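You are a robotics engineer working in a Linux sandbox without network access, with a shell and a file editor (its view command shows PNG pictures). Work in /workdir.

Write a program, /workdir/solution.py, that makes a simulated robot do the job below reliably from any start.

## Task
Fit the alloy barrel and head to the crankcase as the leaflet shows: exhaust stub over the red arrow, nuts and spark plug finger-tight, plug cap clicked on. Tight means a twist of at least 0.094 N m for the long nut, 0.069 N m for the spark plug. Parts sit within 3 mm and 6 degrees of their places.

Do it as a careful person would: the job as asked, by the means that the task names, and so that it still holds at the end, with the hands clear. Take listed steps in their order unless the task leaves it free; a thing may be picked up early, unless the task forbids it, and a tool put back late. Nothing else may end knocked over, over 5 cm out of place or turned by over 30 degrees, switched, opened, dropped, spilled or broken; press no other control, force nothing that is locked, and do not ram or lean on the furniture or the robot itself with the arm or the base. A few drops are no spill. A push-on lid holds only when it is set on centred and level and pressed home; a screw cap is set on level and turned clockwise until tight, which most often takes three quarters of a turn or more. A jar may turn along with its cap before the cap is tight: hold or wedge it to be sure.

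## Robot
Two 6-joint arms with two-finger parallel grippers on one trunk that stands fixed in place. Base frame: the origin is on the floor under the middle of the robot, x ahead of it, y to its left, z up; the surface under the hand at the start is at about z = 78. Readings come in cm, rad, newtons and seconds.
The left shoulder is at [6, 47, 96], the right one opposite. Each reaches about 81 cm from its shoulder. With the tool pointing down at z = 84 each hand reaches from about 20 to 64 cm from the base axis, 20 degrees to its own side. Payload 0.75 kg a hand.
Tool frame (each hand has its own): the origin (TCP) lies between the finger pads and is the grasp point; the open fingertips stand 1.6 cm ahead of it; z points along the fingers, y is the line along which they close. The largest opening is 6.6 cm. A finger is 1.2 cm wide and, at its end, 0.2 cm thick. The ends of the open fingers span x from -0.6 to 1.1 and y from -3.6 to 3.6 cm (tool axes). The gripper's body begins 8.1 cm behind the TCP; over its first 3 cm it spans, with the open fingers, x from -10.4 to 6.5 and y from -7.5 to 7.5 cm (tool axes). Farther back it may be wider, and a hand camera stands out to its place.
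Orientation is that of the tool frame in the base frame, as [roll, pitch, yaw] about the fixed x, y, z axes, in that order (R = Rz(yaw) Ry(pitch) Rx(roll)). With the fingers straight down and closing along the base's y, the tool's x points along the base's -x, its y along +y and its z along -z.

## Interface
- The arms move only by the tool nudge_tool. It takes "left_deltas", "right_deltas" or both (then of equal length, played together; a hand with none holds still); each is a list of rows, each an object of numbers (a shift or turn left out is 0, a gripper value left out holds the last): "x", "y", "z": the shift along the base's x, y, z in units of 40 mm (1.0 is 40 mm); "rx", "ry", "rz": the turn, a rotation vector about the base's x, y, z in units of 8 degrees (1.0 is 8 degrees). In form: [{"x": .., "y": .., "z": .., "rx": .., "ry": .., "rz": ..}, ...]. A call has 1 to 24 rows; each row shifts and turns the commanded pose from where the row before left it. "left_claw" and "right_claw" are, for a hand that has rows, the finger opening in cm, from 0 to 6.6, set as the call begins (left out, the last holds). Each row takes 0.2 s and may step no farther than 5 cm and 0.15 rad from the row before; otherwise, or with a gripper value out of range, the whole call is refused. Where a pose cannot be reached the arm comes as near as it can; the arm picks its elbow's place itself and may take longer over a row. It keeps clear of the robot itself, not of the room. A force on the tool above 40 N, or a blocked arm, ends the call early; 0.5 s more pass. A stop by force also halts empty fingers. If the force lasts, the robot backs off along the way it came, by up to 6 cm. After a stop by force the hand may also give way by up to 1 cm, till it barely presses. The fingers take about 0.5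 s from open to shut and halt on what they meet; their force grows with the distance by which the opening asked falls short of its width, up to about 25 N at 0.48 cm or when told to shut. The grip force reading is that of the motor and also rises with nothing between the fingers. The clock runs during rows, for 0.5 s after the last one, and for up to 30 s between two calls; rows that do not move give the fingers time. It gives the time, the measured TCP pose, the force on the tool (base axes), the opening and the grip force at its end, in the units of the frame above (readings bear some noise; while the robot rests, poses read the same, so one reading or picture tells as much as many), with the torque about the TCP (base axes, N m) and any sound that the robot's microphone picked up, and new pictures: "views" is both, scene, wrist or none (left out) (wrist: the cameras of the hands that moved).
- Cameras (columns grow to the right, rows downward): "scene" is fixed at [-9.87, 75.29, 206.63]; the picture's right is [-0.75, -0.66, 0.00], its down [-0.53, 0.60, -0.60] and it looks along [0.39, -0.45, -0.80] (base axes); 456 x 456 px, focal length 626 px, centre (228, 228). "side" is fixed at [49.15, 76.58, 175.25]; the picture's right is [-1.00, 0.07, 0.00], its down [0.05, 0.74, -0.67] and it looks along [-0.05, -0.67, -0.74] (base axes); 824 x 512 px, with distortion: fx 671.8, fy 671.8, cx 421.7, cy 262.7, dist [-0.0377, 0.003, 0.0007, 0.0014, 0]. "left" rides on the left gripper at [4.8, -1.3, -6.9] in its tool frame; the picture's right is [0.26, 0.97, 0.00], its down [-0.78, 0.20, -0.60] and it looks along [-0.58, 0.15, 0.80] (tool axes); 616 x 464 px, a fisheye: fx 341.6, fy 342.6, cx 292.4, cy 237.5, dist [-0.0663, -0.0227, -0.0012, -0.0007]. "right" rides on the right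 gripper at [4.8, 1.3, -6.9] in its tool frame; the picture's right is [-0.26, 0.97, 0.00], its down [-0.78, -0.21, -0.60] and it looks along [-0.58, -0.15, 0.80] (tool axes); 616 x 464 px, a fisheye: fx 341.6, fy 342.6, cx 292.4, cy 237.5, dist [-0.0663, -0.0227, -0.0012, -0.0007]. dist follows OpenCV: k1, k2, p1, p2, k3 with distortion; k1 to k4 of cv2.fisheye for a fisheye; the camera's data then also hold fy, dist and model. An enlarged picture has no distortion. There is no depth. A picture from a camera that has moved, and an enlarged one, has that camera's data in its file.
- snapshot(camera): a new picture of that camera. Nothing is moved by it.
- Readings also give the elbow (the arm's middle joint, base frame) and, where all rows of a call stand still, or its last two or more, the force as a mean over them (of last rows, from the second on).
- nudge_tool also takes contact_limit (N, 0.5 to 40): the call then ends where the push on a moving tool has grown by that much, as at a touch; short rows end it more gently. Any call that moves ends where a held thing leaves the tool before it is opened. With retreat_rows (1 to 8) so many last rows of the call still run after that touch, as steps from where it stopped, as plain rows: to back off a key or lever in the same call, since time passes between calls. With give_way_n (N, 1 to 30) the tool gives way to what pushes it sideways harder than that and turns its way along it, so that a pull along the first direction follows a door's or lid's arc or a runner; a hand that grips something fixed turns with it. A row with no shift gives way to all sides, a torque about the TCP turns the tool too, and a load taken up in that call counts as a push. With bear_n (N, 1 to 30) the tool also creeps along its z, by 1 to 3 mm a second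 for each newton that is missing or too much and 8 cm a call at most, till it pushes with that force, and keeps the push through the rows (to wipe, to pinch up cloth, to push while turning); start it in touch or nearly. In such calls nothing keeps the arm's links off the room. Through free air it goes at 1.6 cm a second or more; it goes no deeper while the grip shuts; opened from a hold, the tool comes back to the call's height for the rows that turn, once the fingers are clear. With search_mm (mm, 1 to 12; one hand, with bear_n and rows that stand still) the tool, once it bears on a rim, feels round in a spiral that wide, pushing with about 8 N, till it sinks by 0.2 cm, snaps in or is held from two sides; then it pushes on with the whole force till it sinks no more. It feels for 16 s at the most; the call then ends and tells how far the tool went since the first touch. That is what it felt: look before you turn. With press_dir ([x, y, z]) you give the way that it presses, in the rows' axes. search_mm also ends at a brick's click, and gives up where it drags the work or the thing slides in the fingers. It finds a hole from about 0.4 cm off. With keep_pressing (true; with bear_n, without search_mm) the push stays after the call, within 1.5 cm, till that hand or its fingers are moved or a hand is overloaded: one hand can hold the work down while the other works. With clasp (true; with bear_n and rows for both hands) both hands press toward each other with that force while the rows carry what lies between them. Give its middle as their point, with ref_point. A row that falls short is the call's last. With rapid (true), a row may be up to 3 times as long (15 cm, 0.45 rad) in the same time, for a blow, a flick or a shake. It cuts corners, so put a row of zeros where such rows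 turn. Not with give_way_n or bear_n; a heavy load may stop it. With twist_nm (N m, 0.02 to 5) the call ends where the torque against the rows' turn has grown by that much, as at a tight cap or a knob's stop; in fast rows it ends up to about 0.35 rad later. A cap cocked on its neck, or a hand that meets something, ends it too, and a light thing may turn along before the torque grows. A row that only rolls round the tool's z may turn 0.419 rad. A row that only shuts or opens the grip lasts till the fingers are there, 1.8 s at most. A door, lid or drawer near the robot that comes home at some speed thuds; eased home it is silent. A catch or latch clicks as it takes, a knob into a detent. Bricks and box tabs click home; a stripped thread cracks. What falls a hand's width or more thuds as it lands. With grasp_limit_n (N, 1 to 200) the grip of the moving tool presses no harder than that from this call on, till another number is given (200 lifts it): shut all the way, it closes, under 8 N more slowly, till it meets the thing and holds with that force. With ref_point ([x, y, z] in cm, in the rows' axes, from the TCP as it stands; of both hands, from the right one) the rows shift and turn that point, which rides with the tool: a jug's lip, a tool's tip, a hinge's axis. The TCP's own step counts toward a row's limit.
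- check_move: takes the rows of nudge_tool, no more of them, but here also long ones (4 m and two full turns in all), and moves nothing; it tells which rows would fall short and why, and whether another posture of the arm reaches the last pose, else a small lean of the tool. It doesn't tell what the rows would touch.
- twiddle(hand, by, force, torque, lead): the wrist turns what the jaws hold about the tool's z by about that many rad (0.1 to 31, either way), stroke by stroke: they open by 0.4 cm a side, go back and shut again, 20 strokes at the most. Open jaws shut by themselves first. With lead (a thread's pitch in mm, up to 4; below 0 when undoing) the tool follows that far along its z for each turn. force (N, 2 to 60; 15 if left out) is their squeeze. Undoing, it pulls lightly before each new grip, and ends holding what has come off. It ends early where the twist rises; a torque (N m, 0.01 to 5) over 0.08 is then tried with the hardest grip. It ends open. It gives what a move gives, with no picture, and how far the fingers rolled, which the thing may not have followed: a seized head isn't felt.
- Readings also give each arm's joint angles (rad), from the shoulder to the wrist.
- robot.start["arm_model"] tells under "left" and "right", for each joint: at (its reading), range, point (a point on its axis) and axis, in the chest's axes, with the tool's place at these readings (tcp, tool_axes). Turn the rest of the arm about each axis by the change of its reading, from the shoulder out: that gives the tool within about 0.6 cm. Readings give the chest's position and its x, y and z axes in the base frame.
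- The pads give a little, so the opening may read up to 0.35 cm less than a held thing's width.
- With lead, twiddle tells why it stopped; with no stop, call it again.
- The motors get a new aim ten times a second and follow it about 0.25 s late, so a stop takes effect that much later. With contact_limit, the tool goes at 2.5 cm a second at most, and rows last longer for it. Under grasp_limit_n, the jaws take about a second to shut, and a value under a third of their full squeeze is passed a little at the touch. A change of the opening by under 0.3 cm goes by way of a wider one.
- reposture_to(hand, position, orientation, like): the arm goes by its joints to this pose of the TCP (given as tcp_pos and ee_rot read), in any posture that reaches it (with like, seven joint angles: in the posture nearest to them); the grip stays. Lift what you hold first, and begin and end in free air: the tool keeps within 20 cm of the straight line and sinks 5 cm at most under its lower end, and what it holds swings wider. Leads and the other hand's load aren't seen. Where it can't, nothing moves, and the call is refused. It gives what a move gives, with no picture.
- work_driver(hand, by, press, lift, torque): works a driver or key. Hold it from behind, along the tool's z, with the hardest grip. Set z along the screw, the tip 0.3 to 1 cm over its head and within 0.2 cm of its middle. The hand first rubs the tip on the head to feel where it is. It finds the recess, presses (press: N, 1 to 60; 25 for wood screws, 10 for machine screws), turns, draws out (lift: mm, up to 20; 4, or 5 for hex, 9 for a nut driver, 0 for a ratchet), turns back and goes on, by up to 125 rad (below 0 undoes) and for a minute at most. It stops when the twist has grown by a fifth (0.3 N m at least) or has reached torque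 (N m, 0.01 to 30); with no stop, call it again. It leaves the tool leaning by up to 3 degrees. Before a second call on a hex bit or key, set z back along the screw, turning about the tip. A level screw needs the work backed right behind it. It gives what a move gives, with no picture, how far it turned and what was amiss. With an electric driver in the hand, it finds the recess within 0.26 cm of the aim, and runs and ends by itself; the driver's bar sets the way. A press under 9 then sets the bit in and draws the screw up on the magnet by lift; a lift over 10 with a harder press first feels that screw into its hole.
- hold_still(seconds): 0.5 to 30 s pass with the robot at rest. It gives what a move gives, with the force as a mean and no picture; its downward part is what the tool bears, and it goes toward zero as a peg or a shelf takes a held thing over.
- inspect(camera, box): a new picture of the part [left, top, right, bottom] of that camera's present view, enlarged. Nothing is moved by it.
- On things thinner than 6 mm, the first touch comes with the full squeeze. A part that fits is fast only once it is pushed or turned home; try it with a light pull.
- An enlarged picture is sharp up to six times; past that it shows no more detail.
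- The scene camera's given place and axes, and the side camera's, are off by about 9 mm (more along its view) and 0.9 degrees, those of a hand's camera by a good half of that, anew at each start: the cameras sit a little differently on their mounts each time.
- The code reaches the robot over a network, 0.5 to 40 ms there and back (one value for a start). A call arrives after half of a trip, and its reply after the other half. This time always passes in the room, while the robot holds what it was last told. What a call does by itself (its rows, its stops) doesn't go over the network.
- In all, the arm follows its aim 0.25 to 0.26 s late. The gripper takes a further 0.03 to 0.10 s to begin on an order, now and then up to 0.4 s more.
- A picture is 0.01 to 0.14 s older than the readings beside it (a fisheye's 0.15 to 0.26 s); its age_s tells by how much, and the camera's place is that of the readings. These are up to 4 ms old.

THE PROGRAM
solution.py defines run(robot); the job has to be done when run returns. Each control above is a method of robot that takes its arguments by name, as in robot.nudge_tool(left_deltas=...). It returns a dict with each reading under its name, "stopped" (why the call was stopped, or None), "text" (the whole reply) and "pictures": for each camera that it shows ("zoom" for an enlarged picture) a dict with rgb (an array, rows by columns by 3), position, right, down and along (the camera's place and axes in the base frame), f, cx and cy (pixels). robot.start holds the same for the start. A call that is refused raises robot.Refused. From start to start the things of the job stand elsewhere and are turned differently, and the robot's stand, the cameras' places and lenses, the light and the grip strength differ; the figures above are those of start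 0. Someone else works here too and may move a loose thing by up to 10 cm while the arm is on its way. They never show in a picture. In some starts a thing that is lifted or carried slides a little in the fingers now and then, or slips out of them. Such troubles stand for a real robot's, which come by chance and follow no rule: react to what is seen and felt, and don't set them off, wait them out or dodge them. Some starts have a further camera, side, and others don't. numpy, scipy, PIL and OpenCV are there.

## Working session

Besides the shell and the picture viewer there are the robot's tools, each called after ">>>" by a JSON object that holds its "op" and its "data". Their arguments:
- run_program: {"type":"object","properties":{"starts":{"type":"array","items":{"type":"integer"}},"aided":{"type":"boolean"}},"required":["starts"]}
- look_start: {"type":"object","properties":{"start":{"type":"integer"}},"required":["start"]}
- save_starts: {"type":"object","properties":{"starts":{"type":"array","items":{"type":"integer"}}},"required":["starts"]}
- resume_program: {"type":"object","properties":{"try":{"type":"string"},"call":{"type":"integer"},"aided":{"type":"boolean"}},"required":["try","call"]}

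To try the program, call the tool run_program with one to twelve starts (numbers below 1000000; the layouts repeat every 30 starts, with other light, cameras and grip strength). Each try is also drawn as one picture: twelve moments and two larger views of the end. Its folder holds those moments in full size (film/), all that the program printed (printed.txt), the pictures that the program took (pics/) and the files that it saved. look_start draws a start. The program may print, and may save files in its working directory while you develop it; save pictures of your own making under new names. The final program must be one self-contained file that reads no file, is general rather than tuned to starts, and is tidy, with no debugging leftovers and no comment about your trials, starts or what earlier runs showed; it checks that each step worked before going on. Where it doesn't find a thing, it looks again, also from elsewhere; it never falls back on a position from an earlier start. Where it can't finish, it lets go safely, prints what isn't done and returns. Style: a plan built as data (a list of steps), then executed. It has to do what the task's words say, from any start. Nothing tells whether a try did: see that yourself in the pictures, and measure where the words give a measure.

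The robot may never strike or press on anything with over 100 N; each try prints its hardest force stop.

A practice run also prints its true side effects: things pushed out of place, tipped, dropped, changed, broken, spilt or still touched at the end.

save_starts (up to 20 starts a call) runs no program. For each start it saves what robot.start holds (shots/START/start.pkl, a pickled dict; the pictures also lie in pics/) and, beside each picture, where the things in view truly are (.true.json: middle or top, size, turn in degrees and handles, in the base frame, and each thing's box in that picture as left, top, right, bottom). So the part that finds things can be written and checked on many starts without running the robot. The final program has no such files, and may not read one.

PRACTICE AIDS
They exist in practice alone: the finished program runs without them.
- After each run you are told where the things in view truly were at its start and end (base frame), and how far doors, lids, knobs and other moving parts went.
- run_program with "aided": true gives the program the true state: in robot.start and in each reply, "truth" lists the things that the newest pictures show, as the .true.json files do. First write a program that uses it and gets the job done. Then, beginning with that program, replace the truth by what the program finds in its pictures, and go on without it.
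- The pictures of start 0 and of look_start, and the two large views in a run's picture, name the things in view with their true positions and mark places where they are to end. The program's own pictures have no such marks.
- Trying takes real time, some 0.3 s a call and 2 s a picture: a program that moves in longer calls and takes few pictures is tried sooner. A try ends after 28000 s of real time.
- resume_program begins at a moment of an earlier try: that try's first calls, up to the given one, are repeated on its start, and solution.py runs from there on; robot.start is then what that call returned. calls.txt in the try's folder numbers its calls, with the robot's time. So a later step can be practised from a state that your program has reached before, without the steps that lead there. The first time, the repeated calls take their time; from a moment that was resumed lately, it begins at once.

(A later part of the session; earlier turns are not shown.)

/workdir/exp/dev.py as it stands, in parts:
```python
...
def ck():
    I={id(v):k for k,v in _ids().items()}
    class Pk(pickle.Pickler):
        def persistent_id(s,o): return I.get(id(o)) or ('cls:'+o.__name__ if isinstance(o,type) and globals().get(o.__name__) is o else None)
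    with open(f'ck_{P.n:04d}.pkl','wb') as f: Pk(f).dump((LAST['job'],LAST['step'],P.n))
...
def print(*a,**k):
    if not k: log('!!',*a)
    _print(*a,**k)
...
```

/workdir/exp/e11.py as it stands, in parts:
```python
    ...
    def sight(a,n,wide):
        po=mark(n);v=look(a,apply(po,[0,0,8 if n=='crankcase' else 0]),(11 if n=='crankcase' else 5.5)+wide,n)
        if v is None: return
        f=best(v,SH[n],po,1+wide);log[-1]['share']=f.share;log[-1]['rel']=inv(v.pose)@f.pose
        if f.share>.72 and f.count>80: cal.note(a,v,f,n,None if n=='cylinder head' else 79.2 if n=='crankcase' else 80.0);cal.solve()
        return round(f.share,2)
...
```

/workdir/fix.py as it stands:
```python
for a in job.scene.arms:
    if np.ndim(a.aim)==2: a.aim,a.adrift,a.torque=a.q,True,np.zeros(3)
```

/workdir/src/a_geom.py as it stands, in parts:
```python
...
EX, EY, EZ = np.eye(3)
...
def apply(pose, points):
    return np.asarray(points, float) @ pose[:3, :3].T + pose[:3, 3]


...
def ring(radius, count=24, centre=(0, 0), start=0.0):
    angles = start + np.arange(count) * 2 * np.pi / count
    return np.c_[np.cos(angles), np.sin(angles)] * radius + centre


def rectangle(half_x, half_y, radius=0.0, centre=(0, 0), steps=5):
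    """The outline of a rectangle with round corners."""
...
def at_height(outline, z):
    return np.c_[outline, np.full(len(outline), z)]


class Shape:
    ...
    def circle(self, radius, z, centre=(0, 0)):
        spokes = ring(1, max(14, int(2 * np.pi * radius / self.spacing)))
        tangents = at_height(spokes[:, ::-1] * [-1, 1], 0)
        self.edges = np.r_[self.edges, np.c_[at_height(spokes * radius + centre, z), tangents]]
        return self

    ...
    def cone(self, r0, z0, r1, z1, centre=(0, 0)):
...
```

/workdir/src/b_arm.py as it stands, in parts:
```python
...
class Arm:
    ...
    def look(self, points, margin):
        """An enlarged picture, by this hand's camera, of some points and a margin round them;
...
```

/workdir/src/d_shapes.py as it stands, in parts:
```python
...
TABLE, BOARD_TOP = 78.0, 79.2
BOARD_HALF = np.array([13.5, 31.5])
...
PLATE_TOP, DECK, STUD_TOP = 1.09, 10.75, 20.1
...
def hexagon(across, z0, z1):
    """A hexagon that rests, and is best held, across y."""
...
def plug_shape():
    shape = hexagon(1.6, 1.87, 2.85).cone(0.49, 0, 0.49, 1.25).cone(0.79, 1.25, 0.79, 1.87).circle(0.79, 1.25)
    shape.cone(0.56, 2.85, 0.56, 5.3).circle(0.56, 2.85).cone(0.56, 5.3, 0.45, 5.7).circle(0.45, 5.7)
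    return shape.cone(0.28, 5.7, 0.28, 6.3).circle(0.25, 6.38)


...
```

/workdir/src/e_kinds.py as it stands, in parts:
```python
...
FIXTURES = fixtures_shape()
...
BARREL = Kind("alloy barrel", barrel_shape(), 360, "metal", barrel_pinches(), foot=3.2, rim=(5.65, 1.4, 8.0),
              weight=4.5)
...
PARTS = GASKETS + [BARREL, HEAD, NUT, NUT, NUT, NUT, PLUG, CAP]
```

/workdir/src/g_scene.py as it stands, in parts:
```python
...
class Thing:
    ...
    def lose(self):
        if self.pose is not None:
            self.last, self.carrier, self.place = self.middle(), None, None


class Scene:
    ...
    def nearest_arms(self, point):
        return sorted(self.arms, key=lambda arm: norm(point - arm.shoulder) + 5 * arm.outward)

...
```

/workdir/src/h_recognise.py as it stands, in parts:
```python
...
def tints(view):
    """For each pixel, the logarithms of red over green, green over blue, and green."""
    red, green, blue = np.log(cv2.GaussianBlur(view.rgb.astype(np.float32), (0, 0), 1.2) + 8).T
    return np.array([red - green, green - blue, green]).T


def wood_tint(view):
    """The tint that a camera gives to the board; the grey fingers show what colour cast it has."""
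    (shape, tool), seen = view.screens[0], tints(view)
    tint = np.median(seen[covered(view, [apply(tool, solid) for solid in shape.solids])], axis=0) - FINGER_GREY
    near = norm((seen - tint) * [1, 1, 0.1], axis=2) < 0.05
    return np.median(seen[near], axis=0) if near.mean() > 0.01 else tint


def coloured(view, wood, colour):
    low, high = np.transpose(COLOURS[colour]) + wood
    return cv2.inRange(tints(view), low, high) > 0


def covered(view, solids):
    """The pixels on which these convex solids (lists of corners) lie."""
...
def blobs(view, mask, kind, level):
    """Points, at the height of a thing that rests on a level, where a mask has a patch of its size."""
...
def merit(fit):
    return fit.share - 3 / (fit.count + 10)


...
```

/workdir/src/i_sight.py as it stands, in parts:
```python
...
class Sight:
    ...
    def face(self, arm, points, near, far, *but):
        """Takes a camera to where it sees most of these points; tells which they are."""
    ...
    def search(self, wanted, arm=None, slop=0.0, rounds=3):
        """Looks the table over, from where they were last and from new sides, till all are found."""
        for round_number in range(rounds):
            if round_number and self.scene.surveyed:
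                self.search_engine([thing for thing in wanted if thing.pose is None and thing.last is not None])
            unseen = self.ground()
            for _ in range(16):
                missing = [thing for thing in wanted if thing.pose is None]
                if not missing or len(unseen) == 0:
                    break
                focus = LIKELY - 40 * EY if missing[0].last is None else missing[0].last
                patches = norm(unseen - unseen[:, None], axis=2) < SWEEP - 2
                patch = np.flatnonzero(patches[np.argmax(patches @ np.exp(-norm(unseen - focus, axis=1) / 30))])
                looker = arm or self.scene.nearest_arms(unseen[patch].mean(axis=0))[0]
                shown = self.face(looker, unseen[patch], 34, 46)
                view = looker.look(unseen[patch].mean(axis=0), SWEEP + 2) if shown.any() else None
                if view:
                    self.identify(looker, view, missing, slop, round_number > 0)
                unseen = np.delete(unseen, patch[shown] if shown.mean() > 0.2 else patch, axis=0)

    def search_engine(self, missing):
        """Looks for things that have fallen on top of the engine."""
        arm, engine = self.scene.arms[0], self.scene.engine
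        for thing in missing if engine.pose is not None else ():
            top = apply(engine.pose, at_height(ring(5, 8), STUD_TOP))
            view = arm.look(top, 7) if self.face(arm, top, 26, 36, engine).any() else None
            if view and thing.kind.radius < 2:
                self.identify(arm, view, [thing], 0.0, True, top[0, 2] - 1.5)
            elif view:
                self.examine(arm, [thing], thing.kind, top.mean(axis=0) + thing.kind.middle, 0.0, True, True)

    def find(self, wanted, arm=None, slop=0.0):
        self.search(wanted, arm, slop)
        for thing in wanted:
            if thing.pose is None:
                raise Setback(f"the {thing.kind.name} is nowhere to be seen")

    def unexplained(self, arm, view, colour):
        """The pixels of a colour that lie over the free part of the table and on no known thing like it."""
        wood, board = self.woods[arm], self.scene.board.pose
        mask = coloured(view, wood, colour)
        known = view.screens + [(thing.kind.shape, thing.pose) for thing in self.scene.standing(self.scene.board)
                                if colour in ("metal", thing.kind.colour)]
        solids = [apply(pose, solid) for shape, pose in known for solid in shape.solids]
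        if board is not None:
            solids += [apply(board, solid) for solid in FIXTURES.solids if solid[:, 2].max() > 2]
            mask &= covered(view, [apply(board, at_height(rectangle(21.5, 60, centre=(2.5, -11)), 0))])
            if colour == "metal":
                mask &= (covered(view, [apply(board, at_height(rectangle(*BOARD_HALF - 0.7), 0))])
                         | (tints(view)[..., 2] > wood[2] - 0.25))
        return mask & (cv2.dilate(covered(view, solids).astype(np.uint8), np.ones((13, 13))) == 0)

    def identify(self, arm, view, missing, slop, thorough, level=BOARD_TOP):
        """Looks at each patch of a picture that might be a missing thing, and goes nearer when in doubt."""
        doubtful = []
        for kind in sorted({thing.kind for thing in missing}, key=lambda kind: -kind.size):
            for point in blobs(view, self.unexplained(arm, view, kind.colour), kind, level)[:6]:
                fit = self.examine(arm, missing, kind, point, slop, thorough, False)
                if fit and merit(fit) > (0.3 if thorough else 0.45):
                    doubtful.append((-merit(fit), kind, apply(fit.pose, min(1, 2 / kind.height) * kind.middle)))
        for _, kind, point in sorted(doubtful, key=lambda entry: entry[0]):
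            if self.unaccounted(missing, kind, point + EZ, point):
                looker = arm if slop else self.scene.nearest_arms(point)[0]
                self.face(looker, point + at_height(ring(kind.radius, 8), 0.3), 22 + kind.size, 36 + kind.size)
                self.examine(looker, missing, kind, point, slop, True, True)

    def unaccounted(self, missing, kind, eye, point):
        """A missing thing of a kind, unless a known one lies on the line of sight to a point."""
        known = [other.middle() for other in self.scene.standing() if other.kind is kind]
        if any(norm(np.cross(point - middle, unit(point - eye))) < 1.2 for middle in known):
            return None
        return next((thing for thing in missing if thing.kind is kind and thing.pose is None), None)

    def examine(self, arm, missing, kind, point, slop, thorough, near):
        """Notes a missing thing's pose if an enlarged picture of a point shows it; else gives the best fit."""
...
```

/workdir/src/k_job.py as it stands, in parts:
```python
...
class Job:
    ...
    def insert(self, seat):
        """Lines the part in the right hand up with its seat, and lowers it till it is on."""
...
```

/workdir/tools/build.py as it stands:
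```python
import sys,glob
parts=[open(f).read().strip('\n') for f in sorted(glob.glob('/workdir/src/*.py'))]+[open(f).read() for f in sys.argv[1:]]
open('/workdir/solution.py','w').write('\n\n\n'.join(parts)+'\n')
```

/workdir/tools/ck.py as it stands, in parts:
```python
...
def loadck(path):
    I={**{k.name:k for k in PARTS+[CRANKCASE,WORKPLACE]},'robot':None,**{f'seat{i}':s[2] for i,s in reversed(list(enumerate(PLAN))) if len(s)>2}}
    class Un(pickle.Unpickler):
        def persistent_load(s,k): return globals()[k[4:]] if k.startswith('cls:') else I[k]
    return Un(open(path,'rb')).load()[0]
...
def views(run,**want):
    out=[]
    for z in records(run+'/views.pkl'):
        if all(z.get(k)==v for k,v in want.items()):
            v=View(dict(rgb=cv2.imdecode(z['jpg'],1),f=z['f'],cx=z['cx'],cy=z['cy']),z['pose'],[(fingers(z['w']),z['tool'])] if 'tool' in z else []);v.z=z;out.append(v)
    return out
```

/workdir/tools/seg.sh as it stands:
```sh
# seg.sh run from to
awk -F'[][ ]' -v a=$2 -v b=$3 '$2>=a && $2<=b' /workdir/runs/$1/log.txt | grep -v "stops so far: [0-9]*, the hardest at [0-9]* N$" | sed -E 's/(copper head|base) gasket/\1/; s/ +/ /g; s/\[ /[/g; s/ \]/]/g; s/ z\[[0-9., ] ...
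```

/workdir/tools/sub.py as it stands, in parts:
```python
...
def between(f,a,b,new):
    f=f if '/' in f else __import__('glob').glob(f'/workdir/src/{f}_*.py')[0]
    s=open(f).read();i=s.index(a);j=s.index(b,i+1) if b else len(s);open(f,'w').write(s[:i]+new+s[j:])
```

```bash
cd /workdir && W=175 bash tools/seg.sh 046_start472 248 345; echo ...; W=175 bash tools/seg.sh 046_start472 636 700
```

```text
[248 380s] examine r alloy barrel m0.87 n441 True [58.97 -34.3 82.69] y-44.3 t25.6 | true [59.0, -34.9, 82.9] y-44.0 t26
[248 380s] STEP 2 draw the crankcase within reach cpu 76
[248 380s] PICK right alloy barrel [58.97 -34.3 82.69] y-44.3 t25.6 lean 10 use 1 cost 2.3
[252 390s] refit r alloy barrel m0.83 n286 d [0.09 -0.06 -0.01] [-0.4 0.2 0.1] [59.06 -34.36 82.69] y-44.4 t25.8 | true [59.0, -34.9, 82.9] y-44.0 t26 
[257 395s] settle True 4 [0.1 0.02 0.22] [0.1 0. -0.]
[262 401s] sink left -0.04 moved [-0.11 -0.02 -3.32] [0. 0. 0.1] F [-4.4 -1.2 -0.1]
[266 406s] nudge_tool {} stopped in row 2 (right hand): the held thing left the tool; the commanded pose is now the measured one
[266 406s] !! Setback in 'draw the crankcase within reach': the right arm was stopped in row 2 (right hand): the held thing left the tool; the commanded pose is now the measur
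[266 406s] RECOVER
[271 412s] anchor right False [-0. 7. -23. 0. 12. 0.]
[274 417s] refit r crankcase m0.86 n410 d [0.01 0.03 -0.01] [-0. 0.1 0.] [48.09 -15.34 89.13] y91.1 t0.3 | true [48.4, -15.5, 89.2] y91.0 t0 
[277 420s] sweep r [46.91 -33.21 79.2] ['alloy barrel']
[280 423s] sweep r [51.45 -44.66 79.2] ['alloy barrel']
[283 426s] sweep r [42.29 -10.89 79.2] ['alloy barrel']
[286 430s] sweep r [51.62 -23.16 79.2] ['alloy barrel']
[287 430s] examine r alloy barrel m0.86 n452 True [59.39 -35.49 82.64] y-34.2 t20.3 | true [59.5, -36.2, 82.7] y-34.0 t20
[293 446s] sweep r [50.81 -19.51 79.2] ['alloy barrel']
[296 451s] sweep r [49.86 -63.98 79.2] ['alloy barrel']
[299 455s] sweep r [28.75 -46.3 79.2] ['alloy barrel']
[303 459s] sweep l [39.66 14.79 79.2] ['alloy barrel']
[307 464s] sweep r [28.32 -27.8 79.2] ['alloy barrel']
[310 468s] sweep r [56.31 -68.51 79.2] ['alloy barrel']
[313 471s] sweep r [58.49 -43.79 79.2] ['alloy barrel']
[316 475s] sweep r [26.96 -4.4 79.2] ['alloy barrel']
[319 478s] sweep r [33.62 -49.17 79.2] ['alloy barrel']
[322 482s] sweep r [33.15 -32. 79.2] ['alloy barrel']
[325 487s] sweep r [47.4 0.51 79.2] ['alloy barrel']
[330 493s] examine r alloy barrel m0.42 n90 False [46.14 -12.39 103.28] y-179.3 t0.6 | true [59.5, -36.2, 82.7] y-34.0 t20
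[333 497s] sweep r [47.52 -37.58 79.2] ['alloy barrel']
[336 500s] sweep r [51.13 -24.16 79.2] ['alloy barrel']
[339 504s] sweep r [43.05 -10.24 79.2] ['alloy barrel']
[342 508s] sweep r [50.25 -60.1 79.2] ['alloy barrel']
[345 512s] sweep r [48.4 -12.68 79.2] ['alloy barrel']
...
[636 944s] sweep r [54.11 -71.33 79.2] ['alloy barrel']
[636 944s] !! Setback in 'draw the crankcase within reach': the alloy barrel is nowhere to be seen
[636 944s] RECOVER
[641 950s] refit r crankcase m0.88 n405 d [0.06 0.03 -0.06] [-0.1 0.2 0.] [48.1 -15.37 89.1] y91.0 t0.2 | true [48.4, -15.5, 89.2] y91.0 t0 
[644 953s] sweep r [48.43 -38.13 79.2] ['alloy barrel']
[647 956s] sweep r [51.64 -25.07 79.2] ['alloy barrel']
[650 960s] sweep r [43.8 -10.57 79.2] ['alloy barrel']
[653 964s] sweep r [51.17 -57.07 79.2] ['alloy barrel']
[656 970s] sweep r [51.15 -19.24 79.2] ['alloy barrel']
[659 973s] sweep r [28.1 -45.91 79.2] ['alloy barrel']
[662 978s] sweep r [52.67 -67.49 79.2] ['alloy barrel']
[666 984s] sweep l [40.77 18.04 79.2] ['alloy barrel']
[670 988s] sweep r [58.12 -40.09 79.2] ['alloy barrel']
[671 988s] examine r alloy barrel m0.89 n368 True [59.26 -35.55 82.6] y-34.4 t20.3 | true [59.5, -36.2, 82.7] y-34.0 t20
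[674 995s] examine r alloy barrel m0.88 n305 True [59.29 -35.42 82.68] y-34.5 t20.5 | true [59.5, -36.2, 82.7] y-34.0 t20
[674 995s] PICK right alloy barrel [59.29 -35.42 82.68] y-34.5 t20.5 lean 13 use 2 cost 0.1
[678 1009s] refit r alloy barrel m0.83 n253 d [0.22 -0.08 -0.11] [0.1 -0.2 0.2] [59.51 -35.49 82.57] y-34.3 t20.2 | true [59.5, -36.2, 82.7] y-34.0 t20 
[685 1015s] settle True 6 [0.02 -0.04 0.27] [-0. 0.1 -0.1]
[690 1020s] sink left -0.05 moved [0.03 0.03 -3.81] [0.1 0.1 0.1] F [2.8 0.4 0.9]
[690 1020s] settle True 0 [0.05 -0.01 -0.05] [0. 0.1 0.]
[696 1028s] grip r alloy barrel m0.82 n209 d [-0.04 0.1 -0.39] [0.8 0.6 -0.7] [58.56 -35.58 92.75] y-34.9 t19.9 | true [58.4, -36.3, 92.8] y-35.0 t20 w3.72
```

```bash
cd /workdir && cat tools/ck.py; cat src/g_scene.py; grep -n "def look" -A32 src/b_arm.py
```

```text
exec(open('/workdir/tools/env.py').read())
def loadck(path):
    I={**{k.name:k for k in PARTS+[CRANKCASE,WORKPLACE]},'robot':None,**{f'seat{i}':s[2] for i,s in reversed(list(enumerate(PLAN))) if len(s)>2}}
    class Un(pickle.Unpickler):
        def persistent_load(s,k): return globals()[k[4:]] if k.startswith('cls:') else I[k]
    return Un(open(path,'rb')).load()[0]
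def records(p):
    f=open(p,'rb')
    while f.peek(1): yield pickle.load(f)
def views(run,**want):
    out=[]
    for z in records(run+'/views.pkl'):
        if all(z.get(k)==v for k,v in want.items()):
            v=View(dict(rgb=cv2.imdecode(z['jpg'],1),f=z['f'],cx=z['cx'],cy=z['cy']),z['pose'],[(fingers(z['w']),z['tool'])] if 'tool' in z else []);v.z=z;out.append(v)
    return out
# ---------------------------------------------------------------- the scene, and ways through it

TRANSIT = 2.0           # room kept on the way from one place to another
SAFE_HEIGHT = 102.0     # what the hand keeps above while the scene is unknown


class Thing:
    """A thing of the job. Its pose is None while unknown, and follows that of its carrier."""

    def __init__(self, kind, pose=None):
        self.kind = kind
        self.carrier = None     # what it is mounted on
        self.place = pose       # its pose on the carrier, or else in the base frame
        self.last = None        # where it was before it went missing
        self.seat = None        # the seat that it is meant for
        self.misses = []        # the tool's poses in failed tries to take it

    @property
    def pose(self):
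        if self.carrier is None:
            return self.place
        return None if self.carrier.pose is None else self.carrier.pose @ self.place

    @pose.setter
    def pose(self, pose):
        self.place = pose if self.carrier is None else inv(self.carrier.pose) @ pose

    def rest_on(self, carrier):
        pose, self.carrier = self.pose, carrier
        self.pose = pose

    def middle(self):
        return apply(self.pose, self.kind.middle)

    def lose(self):
        if self.pose is not None:
            self.last, self.carrier, self.place = self.middle(), None, None


class Scene:
    """Where things are, and how an arm gets about between them."""

    def __init__(self, arms):
        self.arms = arms
        self.board, self.engine = Thing(WORKPLACE), Thing(CRANKCASE)
        self.parts = [Thing(kind) for kind in PARTS]
        self.surveyed = False
        self.chance = np.random.default_rng(0)

    def standing(self, *but):
        """The known things that are in no hand, but for these."""
        skip = list(but) + [arm.held for arm in self.arms]
        return [thing for thing in [self.board, self.engine] + self.parts
                if thing.pose is not None and thing not in skip]

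    def mounted(self):
        return [part for part in self.parts if part.carrier is not None]

    def assembly(self, thing, riders):
        """A thing with others that are on it, as one kind of thing, which fits less exactly."""
        shape = Shape(1.0).add(thing.kind.shape, np.eye(4))
        for rider in riders:
            shape.add(rider.kind.shape, inv(thing.pose) @ rider.pose)
        kind = Kind(thing.kind.name, shape)
        kind.fair = 0.5
        return kind

    def on_board(self, points):
        """Points in the board's frame."""
        return apply(inv(self.board.pose), points)

    def pegs(self):
        """The corners of the pegs and blocks that stand on the board."""
        return apply(self.board.pose, np.concatenate(FIXTURES.solids[:len(PEGS + RISERS)]))

    def nearest_arms(self, point):
        return sorted(self.arms, key=lambda arm: norm(point - arm.shoulder) + 5 * arm.outward)

    def inside_board(self, point):
        """How far a point lies inside the board's rim; negative beside it."""
        return (BOARD_HALF - np.abs(self.on_board(point)[:2])).min()

    def engine_tops(self, kind):
        """The levels high up on the engine on which a thing may come to lie."""
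        tops = [apply(part.pose, 2 * part.kind.middle)[2] for part in self.mounted() if part.kind.weight]
        return [self.engine.pose[2, 3] + (STUD_TOP if kind.radius > 2 else 19.0)] + tops

    def levels(self, kind, point):
        """The levels on which a thing near a point may rest."""
        if self.board.pose is None:
            return [BOARD_TOP]
        if point[2] > BOARD_TOP + DECK + 1:
            return self.engine_tops(kind)
        inside = self.inside_board(point)
        levels = [BOARD_TOP] * int(inside > -kind.size) + [TABLE] * int(inside < 2.5 - kind.foot)
        if self.engine.pose is not None and norm((point - self.engine.middle())[:2]) < 11:
            levels.append(BOARD_TOP + PLATE_TOP)
        return levels + [BOARD_TOP + RISER_HEIGHT] * int(kind in GASKETS)

    def settled(self, kind, pose):
        """The exact pose of a thing that rests flat at about this pose; the same pose if it leans."""
        middle, up = apply(pose, kind.middle), pose[:3, 2]
        raised = norm(self.on_board(middle)[:2] - RISERS, axis=1).min() < 5
        for rest, level in itertools.product(kind.rests, (TABLE, BOARD_TOP, BOARD_TOP + RISER_HEIGHT * raised)):
            height = level + apply(rest, kind.middle)[2]
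            if abs(middle[2] - height) < 0.3 and abs(tilt_of(pose) - tilt_of(rest)) * kind.radius < 0.15:
                yaw = math.atan2(up[0], -up[1]) if tilt_of(rest) > 1 else yaw_of(pose)
                return flat(*middle[:2], level, yaw) @ rest
        return pose

    def clearance(self, arm, q, opening=None, load=None, things=None):
        """The least gap between the things and an arm with its load (points in the tool's frame)."""
        links = [arm.stand() @ pose for pose in link_poses(q + arm.errors[:6])]
        balls = hand_balls(round(arm.opening if opening is None else opening, 1), arm.outward)
        if load is not None:
            balls = np.r_[balls, at_height(load, 0)]
        forearm = np.linspace(links[2][:3, 3], links[3][:3, 3], 10)
        points = np.r_[apply(links[-1], balls[:, :3]), forearm]
        radii = np.r_[balls[:, 3], np.full(len(forearm), 4.0)]
        least = 2 * TRANSIT if self.surveyed else (points[:, 2] - radii).min() - SAFE_HEIGHT
        for thing in self.standing() if things is None else things:
            local = apply(inv(thing.pose), points)
            near = norm(local - thing.kind.middle, axis=1) - radii < thing.kind.size + least + 0.3
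            if near.any():
                least = min(least, (thing.kind.bulk.gap(local[near]) - radii[near]).min())
        return least

    def might_fit(self, arm, tools, openings, things):
        """A quick test of which tool poses leave the hand clear of the things."""
        balls = np.array([hand_balls(round(opening, 1), arm.outward)[:70] for opening in openings]).reshape(-1, 70, 4)
        points = (balls[..., :3] @ tools[:, :3, :3].transpose(0, 2, 1) + tools[:, None, :3, 3]).reshape(-1, 3)
        radii, hit = balls[..., 3].ravel(), np.zeros(len(points), bool)
        for thing in things:
            local = apply(inv(thing.pose), points)
            near = norm(local - thing.kind.middle, axis=1) - radii < thing.kind.size + 1
            hit[near] |= thing.kind.bulk.gap(local[near]) < radii[near]
        return ~hit.reshape(-1, 70).any(axis=1)

    def reach(self, arm, pose, rise, opening, things, load=None):
        """The joint angles for a pose that the tool can come straight down to from rise higher."""
        q, above = arm.solve(pose), arm.solve(shift(0, 0, rise) @ pose)
        if q is None or above is None or np.abs(q - above).max() > 1:
            return None
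        if self.clearance(arm, q, opening, None, things) < 0.0:
            return None
        path = arm.line(pose, shift(0, 0, rise) @ pose)
        free = path and all(self.clearance(arm, step, opening, load, things) > 0.15 for step in path)
        return q if free else None

    def home(self, arm):
        return arm.solve(arm.leaning([30, 34 * arm.outward, 113], 5 * DEG))

    def waypoints(self, arm, goal):
        """Postures by way of which an arm might get to a goal: raised, drawn in, swung aside, at random,
        and with the hand tucked in to spare the shoulder."""
        nodes = [arm.q, goal]
        for q in np.linspace(arm.q, goal, 4):
            nodes += [q + [0, -up, 0, 0, up, 0] for up in (0.07, 0.15, 0.27, 0.42, 0.6)]
            nodes += [q + [0, -up - 0.2, 0.35, 0, up - 0.15, 0] for up in (0.0, 0.2)]
            nodes.append(np.r_[q[0], self.home(arm)[1:5], q[5]])
            nodes += list(q + self.chance.normal([0, -0.25, 0, 0, 0.1, 0], 0.2, (4, 6)))
        for q, aside, up in itertools.product((arm.q, goal), (-0.1, 0.1), (0.04, 0.3)):
            nodes.append(q + [aside, -up, 0.05, 0, up - 0.05, 0])
        if arm.burden(arm.q) > HEAVY:
            swing, shoulder, elbow, *wrist = arm.q
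            for aside in (0, 0.15, -0.15, -0.3, -0.5, -0.7):
                nodes.append([swing + aside, shoulder, elbow, *wrist])
                nodes += [[swing + aside, shoulder - up, elbow + down + up, 0, HIGHEST[4], wrist[2]]
                          for up, down in ((0, -0.2), (0, 0), (0, 0.2), (0.2, -0.1), (0.4, -0.1))]
        return np.r_[nodes[:2], np.clip(nodes[2:], np.minimum(LOWEST, arm.q), HIGHEST)]

    def way(self, arm, goal, room):
        """A short way to a posture that soon gains this room, keeps a load over the table and does
        not raise a heavily laden shoulder; None if there is none."""
        load, nodes = arm.load(), self.waypoints(arm, goal)
        places = np.array([arm.tool(q)[:3, 3] for q in nodes])
        levers = np.array([50, 50, 40, 20, 20, 10])
        ends = [(q, self.clearance(arm, q, load=load) - 0.15) for q in nodes[:2]]

        def needed(q):
            return min([room] + [gap + 0.025 * room ** 2 * norm((q - end) * levers) for end, gap in ends])

        @functools.lru_cache(None)
        def free(i, j):
            steps = np.linspace(nodes[i], nodes[j], int(norm((nodes[i] - nodes[j]) * levers) / 1.5) + 2)
            return all(self.clearance(arm, q, load=load) >= needed(q) for q in self.chance.permutation(steps))

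        costs = norm(places - places[:, None], axis=2) + 4 * norm(nodes - nodes[:, None], axis=2) + 2
        if arm.held:
            costs[:, self.on_board(places)[:, 0] < -BOARD_HALF[0]] += 100
            excess = np.maximum([arm.burden(q) - HEAVY for q in nodes], 0)
            costs += 400 * np.maximum(nodes[:, 1:2] - nodes[:, 1], 0) * np.maximum.outer(excess, excess) ** 2
        while True:
            lengths, before = dijkstra(costs, indices=0, return_predecessors=True)
            if not np.isfinite(lengths[1]):
                return None
            way = [1]
            while way[0] != 0:
                way.insert(0, before[way[0]])
            blocked = next((edge for edge in zip(way, way[1:]) if not free(*edge)), None)
            if blocked is None:
                return nodes[way[1:]]
            costs[blocked] = costs[blocked[::-1]] = np.inf

    def route(self, arm, goal):
        for room in (TRANSIT, 0.7 * TRANSIT, 0.4 * TRANSIT, 0.15 * TRANSIT):
            way = self.way(arm, goal, room)
            if way is not None:
                return way
        raise Setback(f"the {arm.side} arm finds no free way")

    def back_off(self, arm):
        """Raises a hand till it is clear of everything, with its load."""
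        for _ in range(8):
            if self.clearance(arm, arm.q, load=arm.load()) > 0.6:
                break
            arm.hoist(2.0)

    def travel(self, arm, goal):
        arm.anchor()
        arm.follow(self.route(arm, goal), 12.0 if arm.held else 16.0)

    def park(self, arm):
        if np.abs(arm.q - self.home(arm)).max() > 0.2:
            self.travel(arm, self.home(arm))

    def go(self, arm, goal):
        """Takes an arm to a posture, once the other one is out of the way."""
        if goal is None:
            raise Setback(f"the {arm.side} arm cannot reach far enough")
        for other in self.arms:
            if other is not arm:
                self.park(other)
        self.travel(arm, goal)
313:    def look(self, points, margin):
314-        """An enlarged picture, by this hand's camera, of some points and a margin round them;
315-        None if they are out of view."""
316-        for _ in range(6):
317-            if not self.steady:
318-                before = self.q
319-                self.stay()
320-                self.steady = np.abs(self.q - before)[:3].max() < 0.006
321-        camera = self.tool() @ self.eye()
322-        local = apply(inv(camera), np.atleast_2d(points))
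323-        pixels, size = lens_pixels(self.lens, local), np.array(self.lens["rgb"].shape[1::-1])
324-        inside = ((pixels > 0) & (pixels < size)).all(axis=1)
325-        if not inside.any():
326-            return None
327-        low, high = pixels[inside].min(axis=0), pixels[inside].max(axis=0)
328-        half = (high - low).max() / 2 + np.arctan(margin / norm(local.mean(axis=0))) * self.lens["f"]
329-        half = np.clip(half, 35, 190)
330-        middle = np.clip((low + high) / 2, half, size - half)
331-        box = np.r_[middle - half, middle + half].round().astype(int).tolist()
332-        picture = self.robot.inspect(camera=self.side, box=box)["pictures"]["zoom"]
333-        return View(picture, camera, [(fingers(self.opening), self.tool())])
```

```bash
cd /workdir && export OMP_NUM_THREADS=1 OPENBLAS_NUM_THREADS=1 && cat tools/env.py | head -30 && python3 - <<'E'
import sys
sys.path.insert(0,'tools'); from sub import *
between('d','def plug_shape():','def cap_shape','''def plug_shape():
    shape = hexagon(1.6, 1.9, 2.83).cone(0.48, 0, 0.48, 1.2).cone(0.775, 1.2, 0.775, 1.9).circle(0.775, 1.2)
    shape.cone(0.56, 2.83, 0.56, 5.25).circle(0.56, 2.83).cone(0.56, 5.25, 0.45, 5.69).circle(0.45, 5.69)
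    return shape.cone(0.275, 5.69, 0.275, 6.3).circle(0.245, 6.39).circle(0.46, -0.02)


''')
E
sed -n 138,152p src/d_shapes.py; python3 tools/build.py; cat > /tmp/a.py <<'E'
exec(open('/workdir/tools/ck.py').read())
job=loadck('/workdir/runs/046_start472/ck_0266.pkl')
sc=job.scene
for t in sc.parts:
    if t.kind is BARREL: t.lose()
job.right.held=None
ims=[]
for v in views('/workdir/runs/046_start472',tag='sweep'):
    if v.z['n'] in (277,280,286,313,333,336):
        m=job.sight.unexplained(job.right,v,'metal')
        b=blobs(v,m,BARREL,BOARD_TOP)
        print(v.z['n'],b)
        im=v.rgb.copy(); im[m]=im[m]*0.4+np.array([255,0,255])*0.6
        ims.append(cv2.resize(im,(450,450)))
cv2.imwrite('/tmp/a.png',np.vstack([np.hstack(ims[:3]),np.hstack(ims[3:])])[...,::-1])
E
python3 /tmp/a.py
```

```text
import sys,pickle,glob,json,time
for _f in sorted(glob.glob('/workdir/src/*.py')): exec(compile(open(_f).read(),_f,'exec'))
np.set_printoptions(suppress=True,linewidth=190,precision=2)
def campose(z): return frame(z['position'],z['along'],z['right'])
def draw(view,items,img=None,col=(255,0,255)):
    img=view.rgb.copy() if img is None else img
    for sh,po in items:
        _,px,n=view.outline(sh,po)
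        for p in px: cv2.circle(img,tuple(np.round(p*16).astype(int)),16,col,-1,cv2.LINE_AA,4)
    return img
def save(ims,name='m',cols=3,scale=1):
    ims=[cv2.resize(i,(int(616*scale),int(616*scale)),interpolation=cv2.INTER_AREA) for i in ims]
    cols=min(cols,len(ims))
    while len(ims)%cols: ims.append(0*ims[0])
    cv2.imwrite(f'/workdir/pics/{name}.png',np.vstack([np.hstack(ims[i:i+cols]) for i in range(0,len(ims),cols)])[...,::-1])
def plot(panels,name='p',W=1400,H=150):
    out=[]
    for title,curves in panels:
        im=np.full((H,W,3),255,np.uint8);xs=np.concatenate([c[0] for c in curves]);ys=np.concatenate([c[1] for c in curves])
        x0,x1,y0,y1=xs.min(),xs.max(),ys.min(),ys.max()+1e-9
        for (x,y),col in zip(curves,[(200,0,0),(0,0,220),(0,150,0),(0,0,0)]):
            P=np.c_[(np.array(x)-x0)/(x1-x0)*(W-20)+10,H-8-(np.array(y)-y0)/(y1-y0)*(H-16)].astype(np.int32)
            cv2.polylines(im,[P],False,col,1,cv2.LINE_AA)
            for p in P: cv2.circle(im,tuple(map(int,p)),2,col,-1)
        cv2.putText(im,f'{title} [{y0:.2f},{y1:.2f}]',(5,14),0,.45,(0,0,0),1);im[-1]=128;out.append(im)
    cv2.imwrite(f'/workdir/pics/{name}.png',np.vstack(out))
import inspect as _i
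from scipy.spatial import cKDTree
def bundle(fn,groups,fixed=(),iters=8,sig0=4,**init):
    """groups: list of [views,pose,prior]; fn(view,**par)"""


def plug_shape():
    shape = hexagon(1.6, 1.9, 2.83).cone(0.48, 0, 0.48, 1.2).cone(0.775, 1.2, 0.775, 1.9).circle(0.775, 1.2)
    shape.cone(0.56, 2.83, 0.56, 5.25).circle(0.56, 2.83).cone(0.56, 5.25, 0.45, 5.69).circle(0.45, 5.69)
    return shape.cone(0.275, 5.69, 0.275, 6.3).circle(0.245, 6.39).circle(0.46, -0.02)


def cap_shape():
    shape = Shape(0.12).cone(1.1, 0, 1.1, 0.85).circle(1.1, 0.02).circle(1.1, 0.85)
    shape.cone(1.1, 0.85, 0.95, 1.1).circle(0.95, 1.1).cone(0.95, 1.1, 0.95, 4.0)
    return shape.cone(0.95, 4.0, 0.5, 4.97).circle(0.5, 4.97)
277 []
280 []
286 [array([ 57.88, -34.63,  84.  ])]
313 []
333 []
336 []
```

View /tmp/a.png

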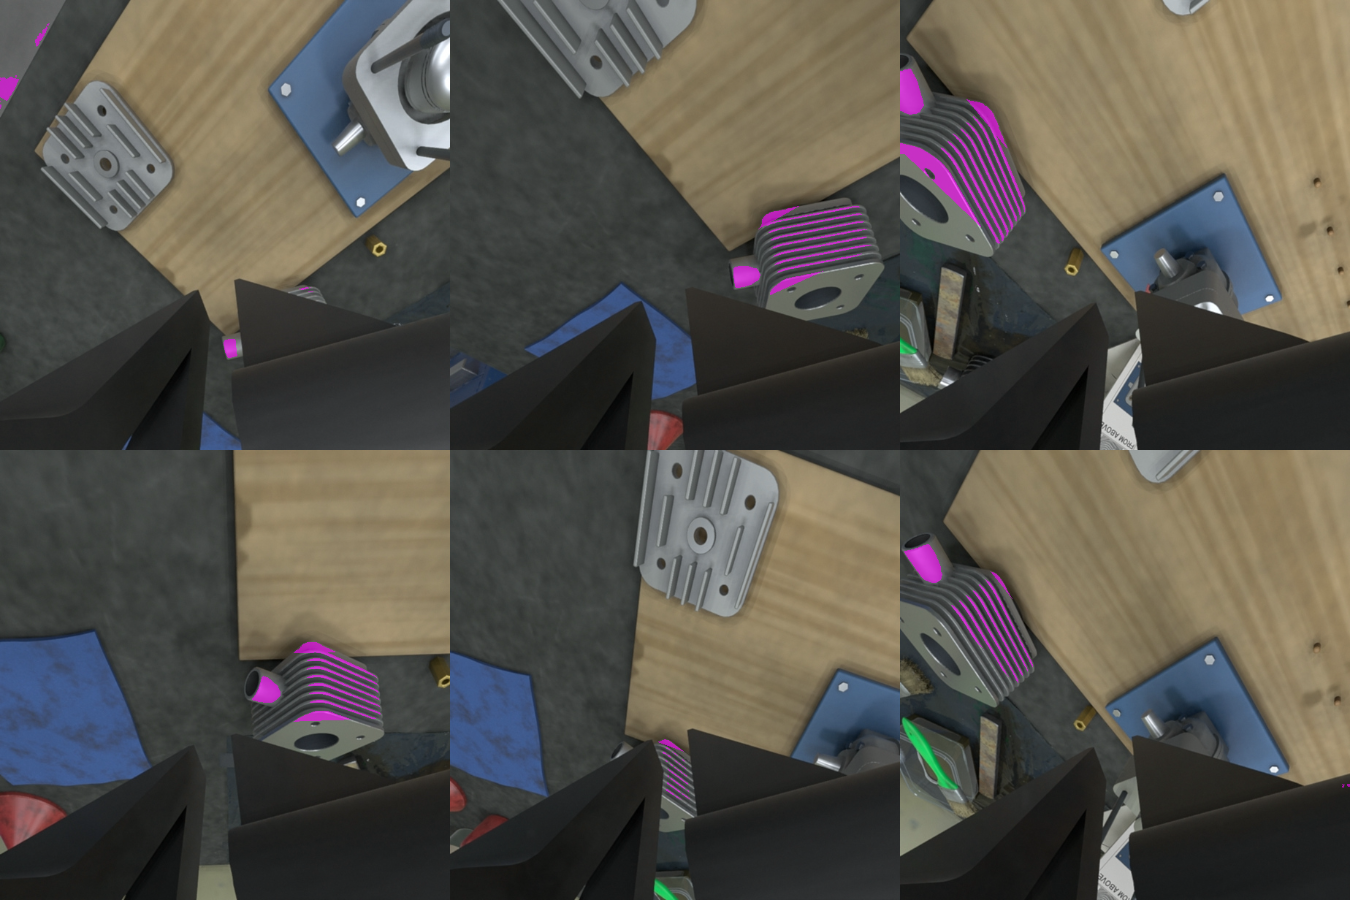

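```bash
cd /workdir && export OMP_NUM_THREADS=1 OPENBLAS_NUM_THREADS=1 && cat > /tmp/a.py <<'E'
exec(open('/workdir/tools/ck.py').read())
for run in sorted(glob.glob('/workdir/runs/04[56]_*')):
    rows=[]
    for v in views(run,tag='sweep')[:40]:
        b=v.z.get('board')
        if b is None: continue
        wood=wood_tint(v)
        m=coloured(v,wood,'metal')
        m&=covered(v,[apply(b,at_height(rectangle(21.5,60,centre=(2.5,-11)),0))])
        sol=[apply(b,at_height(rectangle(*BOARD_HALF+0.5),0))]+[apply(po,s) for sh,po in v.screens for s in sh.solids]+[apply(b,s) for s in FIXTURES.solids if s[:,2].max()>2]
        m&=cv2.dilate(covered(v,sol).astype(np.uint8),np.ones((13,13)))==0
        if m.mean()>0.08:
            t=tints(v)[...,2][m]-wood[2]
            rows.append(np.percentile(t,[50,80,90]))
    rows=np.array(rows);print(run[-12:],len(rows),np.median(rows,0),rows.max(0))
E
python3 /tmp/a.py
```

```text
045_start420 5 [-0.58 -0.52 -0.43] [-0.55 -0.46 -0.25]
045_start422 6 [-0.65 -0.57 -0.4 ] [-0.54  0.3   0.35]
045_start424 7 [-0.61 -0.56 -0.53] [-0.57 -0.5  -0.33]
045_start426 8 [-0.63 -0.56 -0.5 ] [-0.59  0.42  0.52]
045_start428 6 [-0.63 -0.56 -0.51] [-0.59 -0.52 -0.28]
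045_start429 15 [-0.61 -0.55 -0.5 ] [-0.52 -0.1   0.05]
045_start431 9 [-0.61 -0.55 -0.51] [-0.52 -0.17  0.07]
045_start436 9 [-0.61 -0.54 -0.51] [-0.58 -0.51 -0.41]
045_start446 6 [-0.68 -0.61 -0.58] [-0.56 -0.51 -0.49]
045_start447 8 [-0.6  -0.54 -0.5 ] [-0.53 -0.42 -0.33]
045_start448 7 [-0.59 -0.54 -0.5 ] [-0.5  -0.45 -0.2 ]
045_start449 8 [-0.6  -0.54 -0.49] [-0.57 -0.51 -0.24]
046_start451 9 [-0.57 -0.52 -0.5 ] [-0.55 -0.49 -0.45]
046_start455 22 [-0.6  -0.53 -0.49] [-0.52 -0.47 -0.19]
046_start457 21 [-0.61 -0.55 -0.51] [-0.13  0.05  0.14]
046_start460 36 [-0.59 -0.53 -0.46] [-0.49  0.14  0.47]
046_start464 12 [-0.58 -0.51 -0.46] [-0.54  0.36  0.47]
046_start465 7 [-0.58 -0.52 -0.46] [-0.5  -0.03  0.02]
046_start467 10 [-0.61 -0.55 -0.52] [-0.57 -0.52 -0.31]
046_start468 7 [-0.61 -0.55 -0.51] [-0.56 -0.51 -0.37]
numpy/_core/fromnumeric.py:3860: RuntimeWarning: Mean of empty slice.
  return _methods._mean(a, axis=axis, dtype=dtype,
numpy/_core/_methods.py:144: RuntimeWarning: invalid value encountered in scalar divide
  ret = ret.dtype.type(ret / rcount)
Traceback (most recent call last):
  File "/tmp/a.py", line 15, in <module>
    rows=np.array(rows);print(run[-12:],len(rows),np.median(rows,0),rows.max(0))
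                                                                    ~~~~~~~~^^^
ValueError: zero-size array to reduction operation maximum which has no identity
```

```bash
cd /workdir && export OMP_NUM_THREADS=1 OPENBLAS_NUM_THREADS=1 && python3 - <<'E'
import sys
sys.path.insert(0,'tools'); from sub import *
sub('i','''    def unexplained(self, arm, view, colour):
        """The pixels of a colour that lie over the free part of the table and on no known thing like it."""
        wood, board = self.woods[arm], self.scene.board.pose
''','''    def unexplained(self, arm, view, kind):
        """The pixels of a kind's colour that lie over the free part of the table and on no known thing like it."""
        wood, board, colour = self.woods[arm], self.scene.board.pose, kind.colour
''')
sub('i','''(tints(view)[..., 2] > wood[2] - 0.25))''','''(tints(view)[..., 2] > wood[2] - (0.25 if kind.radius < 2 else 0.42)))''')
sub('i','self.unexplained(arm, view, kind.colour)','self.unexplained(arm, view, kind)')
sub('i','''                    doubtful.append((-merit(fit), kind, apply(fit.pose, min(1, 2 / kind.height) * kind.middle)))
        for _, kind, point in sorted(doubtful, key=lambda entry: entry[0]):
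            if self.unaccounted(missing, kind, point + EZ, point):
                looker = arm if slop else self.scene.nearest_arms(point)[0]
                self.face(looker, point + at_height(ring(kind.radius, 8), 0.3), 22 + kind.size, 36 + kind.size)
                self.examine(looker, missing, kind, point, slop, True, True)
''','''                    point = apply(fit.pose, kind.middle * (1 if kind is BARREL else min(1, 2 / kind.height)))
                    doubtful.append((-merit(fit), kind, point))
        for _, kind, point in sorted(doubtful, key=lambda entry: entry[0]):
            self.look_closely(missing, kind, point, arm if slop else None, slop)

    def look_closely(self, missing, kind, point, arm=None, slop=0.0):
        """Takes a camera near a point, and looks there for a missing thing of a kind."""
        if self.unaccounted(missing, kind, point + EZ, point):
            arm = arm or self.scene.nearest_arms(point)[0]
            self.face(arm, point + at_height(ring(kind.radius, 8), 0.3), 22 + kind.size, 36 + kind.size)
            self.examine(arm, missing, kind, point, slop, True, True)
''')
sub('i','''            if round_number and self.scene.surveyed:
                self.search_engine([thing for thing in wanted if thing.pose is None and thing.last is not None])
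''','''            for thing in [thing for thing in wanted if thing.last is not None and self.scene.surveyed]:
                if thing.kind in PARTS and thing.kind.radius > 2:
                    self.look_closely([thing], thing.kind, np.r_[thing.last[:2], BOARD_TOP] + thing.kind.middle)
                if round_number and thing.pose is None and self.scene.engine.pose is not None:
                    self.search_engine(thing)
''')
between('i','    def search_engine(','    def find(self','''    def search_engine(self, thing):
        """Looks whether a thing has fallen on top of the engine."""
        arm, engine = self.scene.arms[0], self.scene.engine
        top = apply(engine.pose, at_height(ring(5, 8), STUD_TOP))
        view = arm.look(top, 7) if self.face(arm, top, 26, 36, engine).any() else None
        if view and thing.kind.radius < 2:
            self.identify(arm, view, [thing], 0.0, True, top[0, 2] - 1.5)
        elif view:
            self.examine(arm, [thing], thing.kind, top.mean(axis=0) + thing.kind.middle, 0.0, True, True)

''')
E
python3 tools/build.py; python3 tools/lint.py; cat > /tmp/a.py <<'E'
exec(open('/workdir/tools/ck.py').read())
job=loadck('/workdir/runs/046_start472/ck_0266.pkl')
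sc=job.scene
for t in sc.parts:
    if t.kind is BARREL: t.lose()
job.right.held=None
for v in views('/workdir/runs/046_start472',tag='sweep'):
    if 270<v.z['n']<420:
        m=job.sight.unexplained(job.right,v,BARREL)
        b=blobs(v,m,BARREL,BOARD_TOP)
        print(v.z['n'],np.array(b).round(0).tolist(),end='; ')
E
python3 /tmp/a.py; grep -n "search_engine\|unexplained" tools/*.py exp/dev.py
```

```text
unknown attrs ['Refused', 'equations', 'inspect', 'nudge_tool', 'reduceat', 'reposture_to', 'setter', 'start', 'suppress']
long lines []
277 []; 280 [[57.0, -35.0, 84.0]]; 283 []; 286 [[57.0, -34.0, 84.0]]; 293 []; 296 []; 299 []; 303 []; 307 []; 310 []; 313 [[57.0, -35.0, 84.0]]; 316 []; 319 []; 322 [[27.0, -40.0, 84.0]]; 325 [[28.0, 11.0, 84.0]]; 333 []; 336 [[56.0, -35.0, 84.0]]; 339 []; 342 []; 345 []; 348 []; 351 [[58.0, -35.0, 84.0]]; 359 []; 363 []; 366 []; 369 []; 372 []; 375 [[57.0, -34.0, 84.0]]; 382 []; 385 []; 388 []; 395 []; 398 [[56.0, -35.0, 84.0]]; 401 []; 404 [[59.0, -34.0, 84.0]]; 411 [[59.0, -34.0, 84.0]]; 418 []; 
```

```bash
cd /workdir && grep -n "Setback" runs/046_start455/log.txt runs/046_start474/log.txt | cut -c1-220
```

```text
runs/046_start455/log.txt:430:[1057 1457s] !! Setback in 'tighten a long nut': the right arm was stopped in row 6 (right hand): the held thing left the tool; the commanded pose is now the measured one
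runs/046_start474/log.txt:473:[1174 1521s] !! Setback in 'screw the spark plug in': the right arm was at the end of its reach
runs/046_start474/log.txt:508:[1247 1627s] !! Setback in 'screw the spark plug in': the spark plug is not where it was
runs/046_start474/log.txt:521:[1272 1661s] !! Setback in 'screw the spark plug in': the fingers do not get down round the spark plug
runs/046_start474/log.txt:527:[1282 1682s] !! Setback in 'screw the spark plug in': the spark plug has to be taken in another way
```

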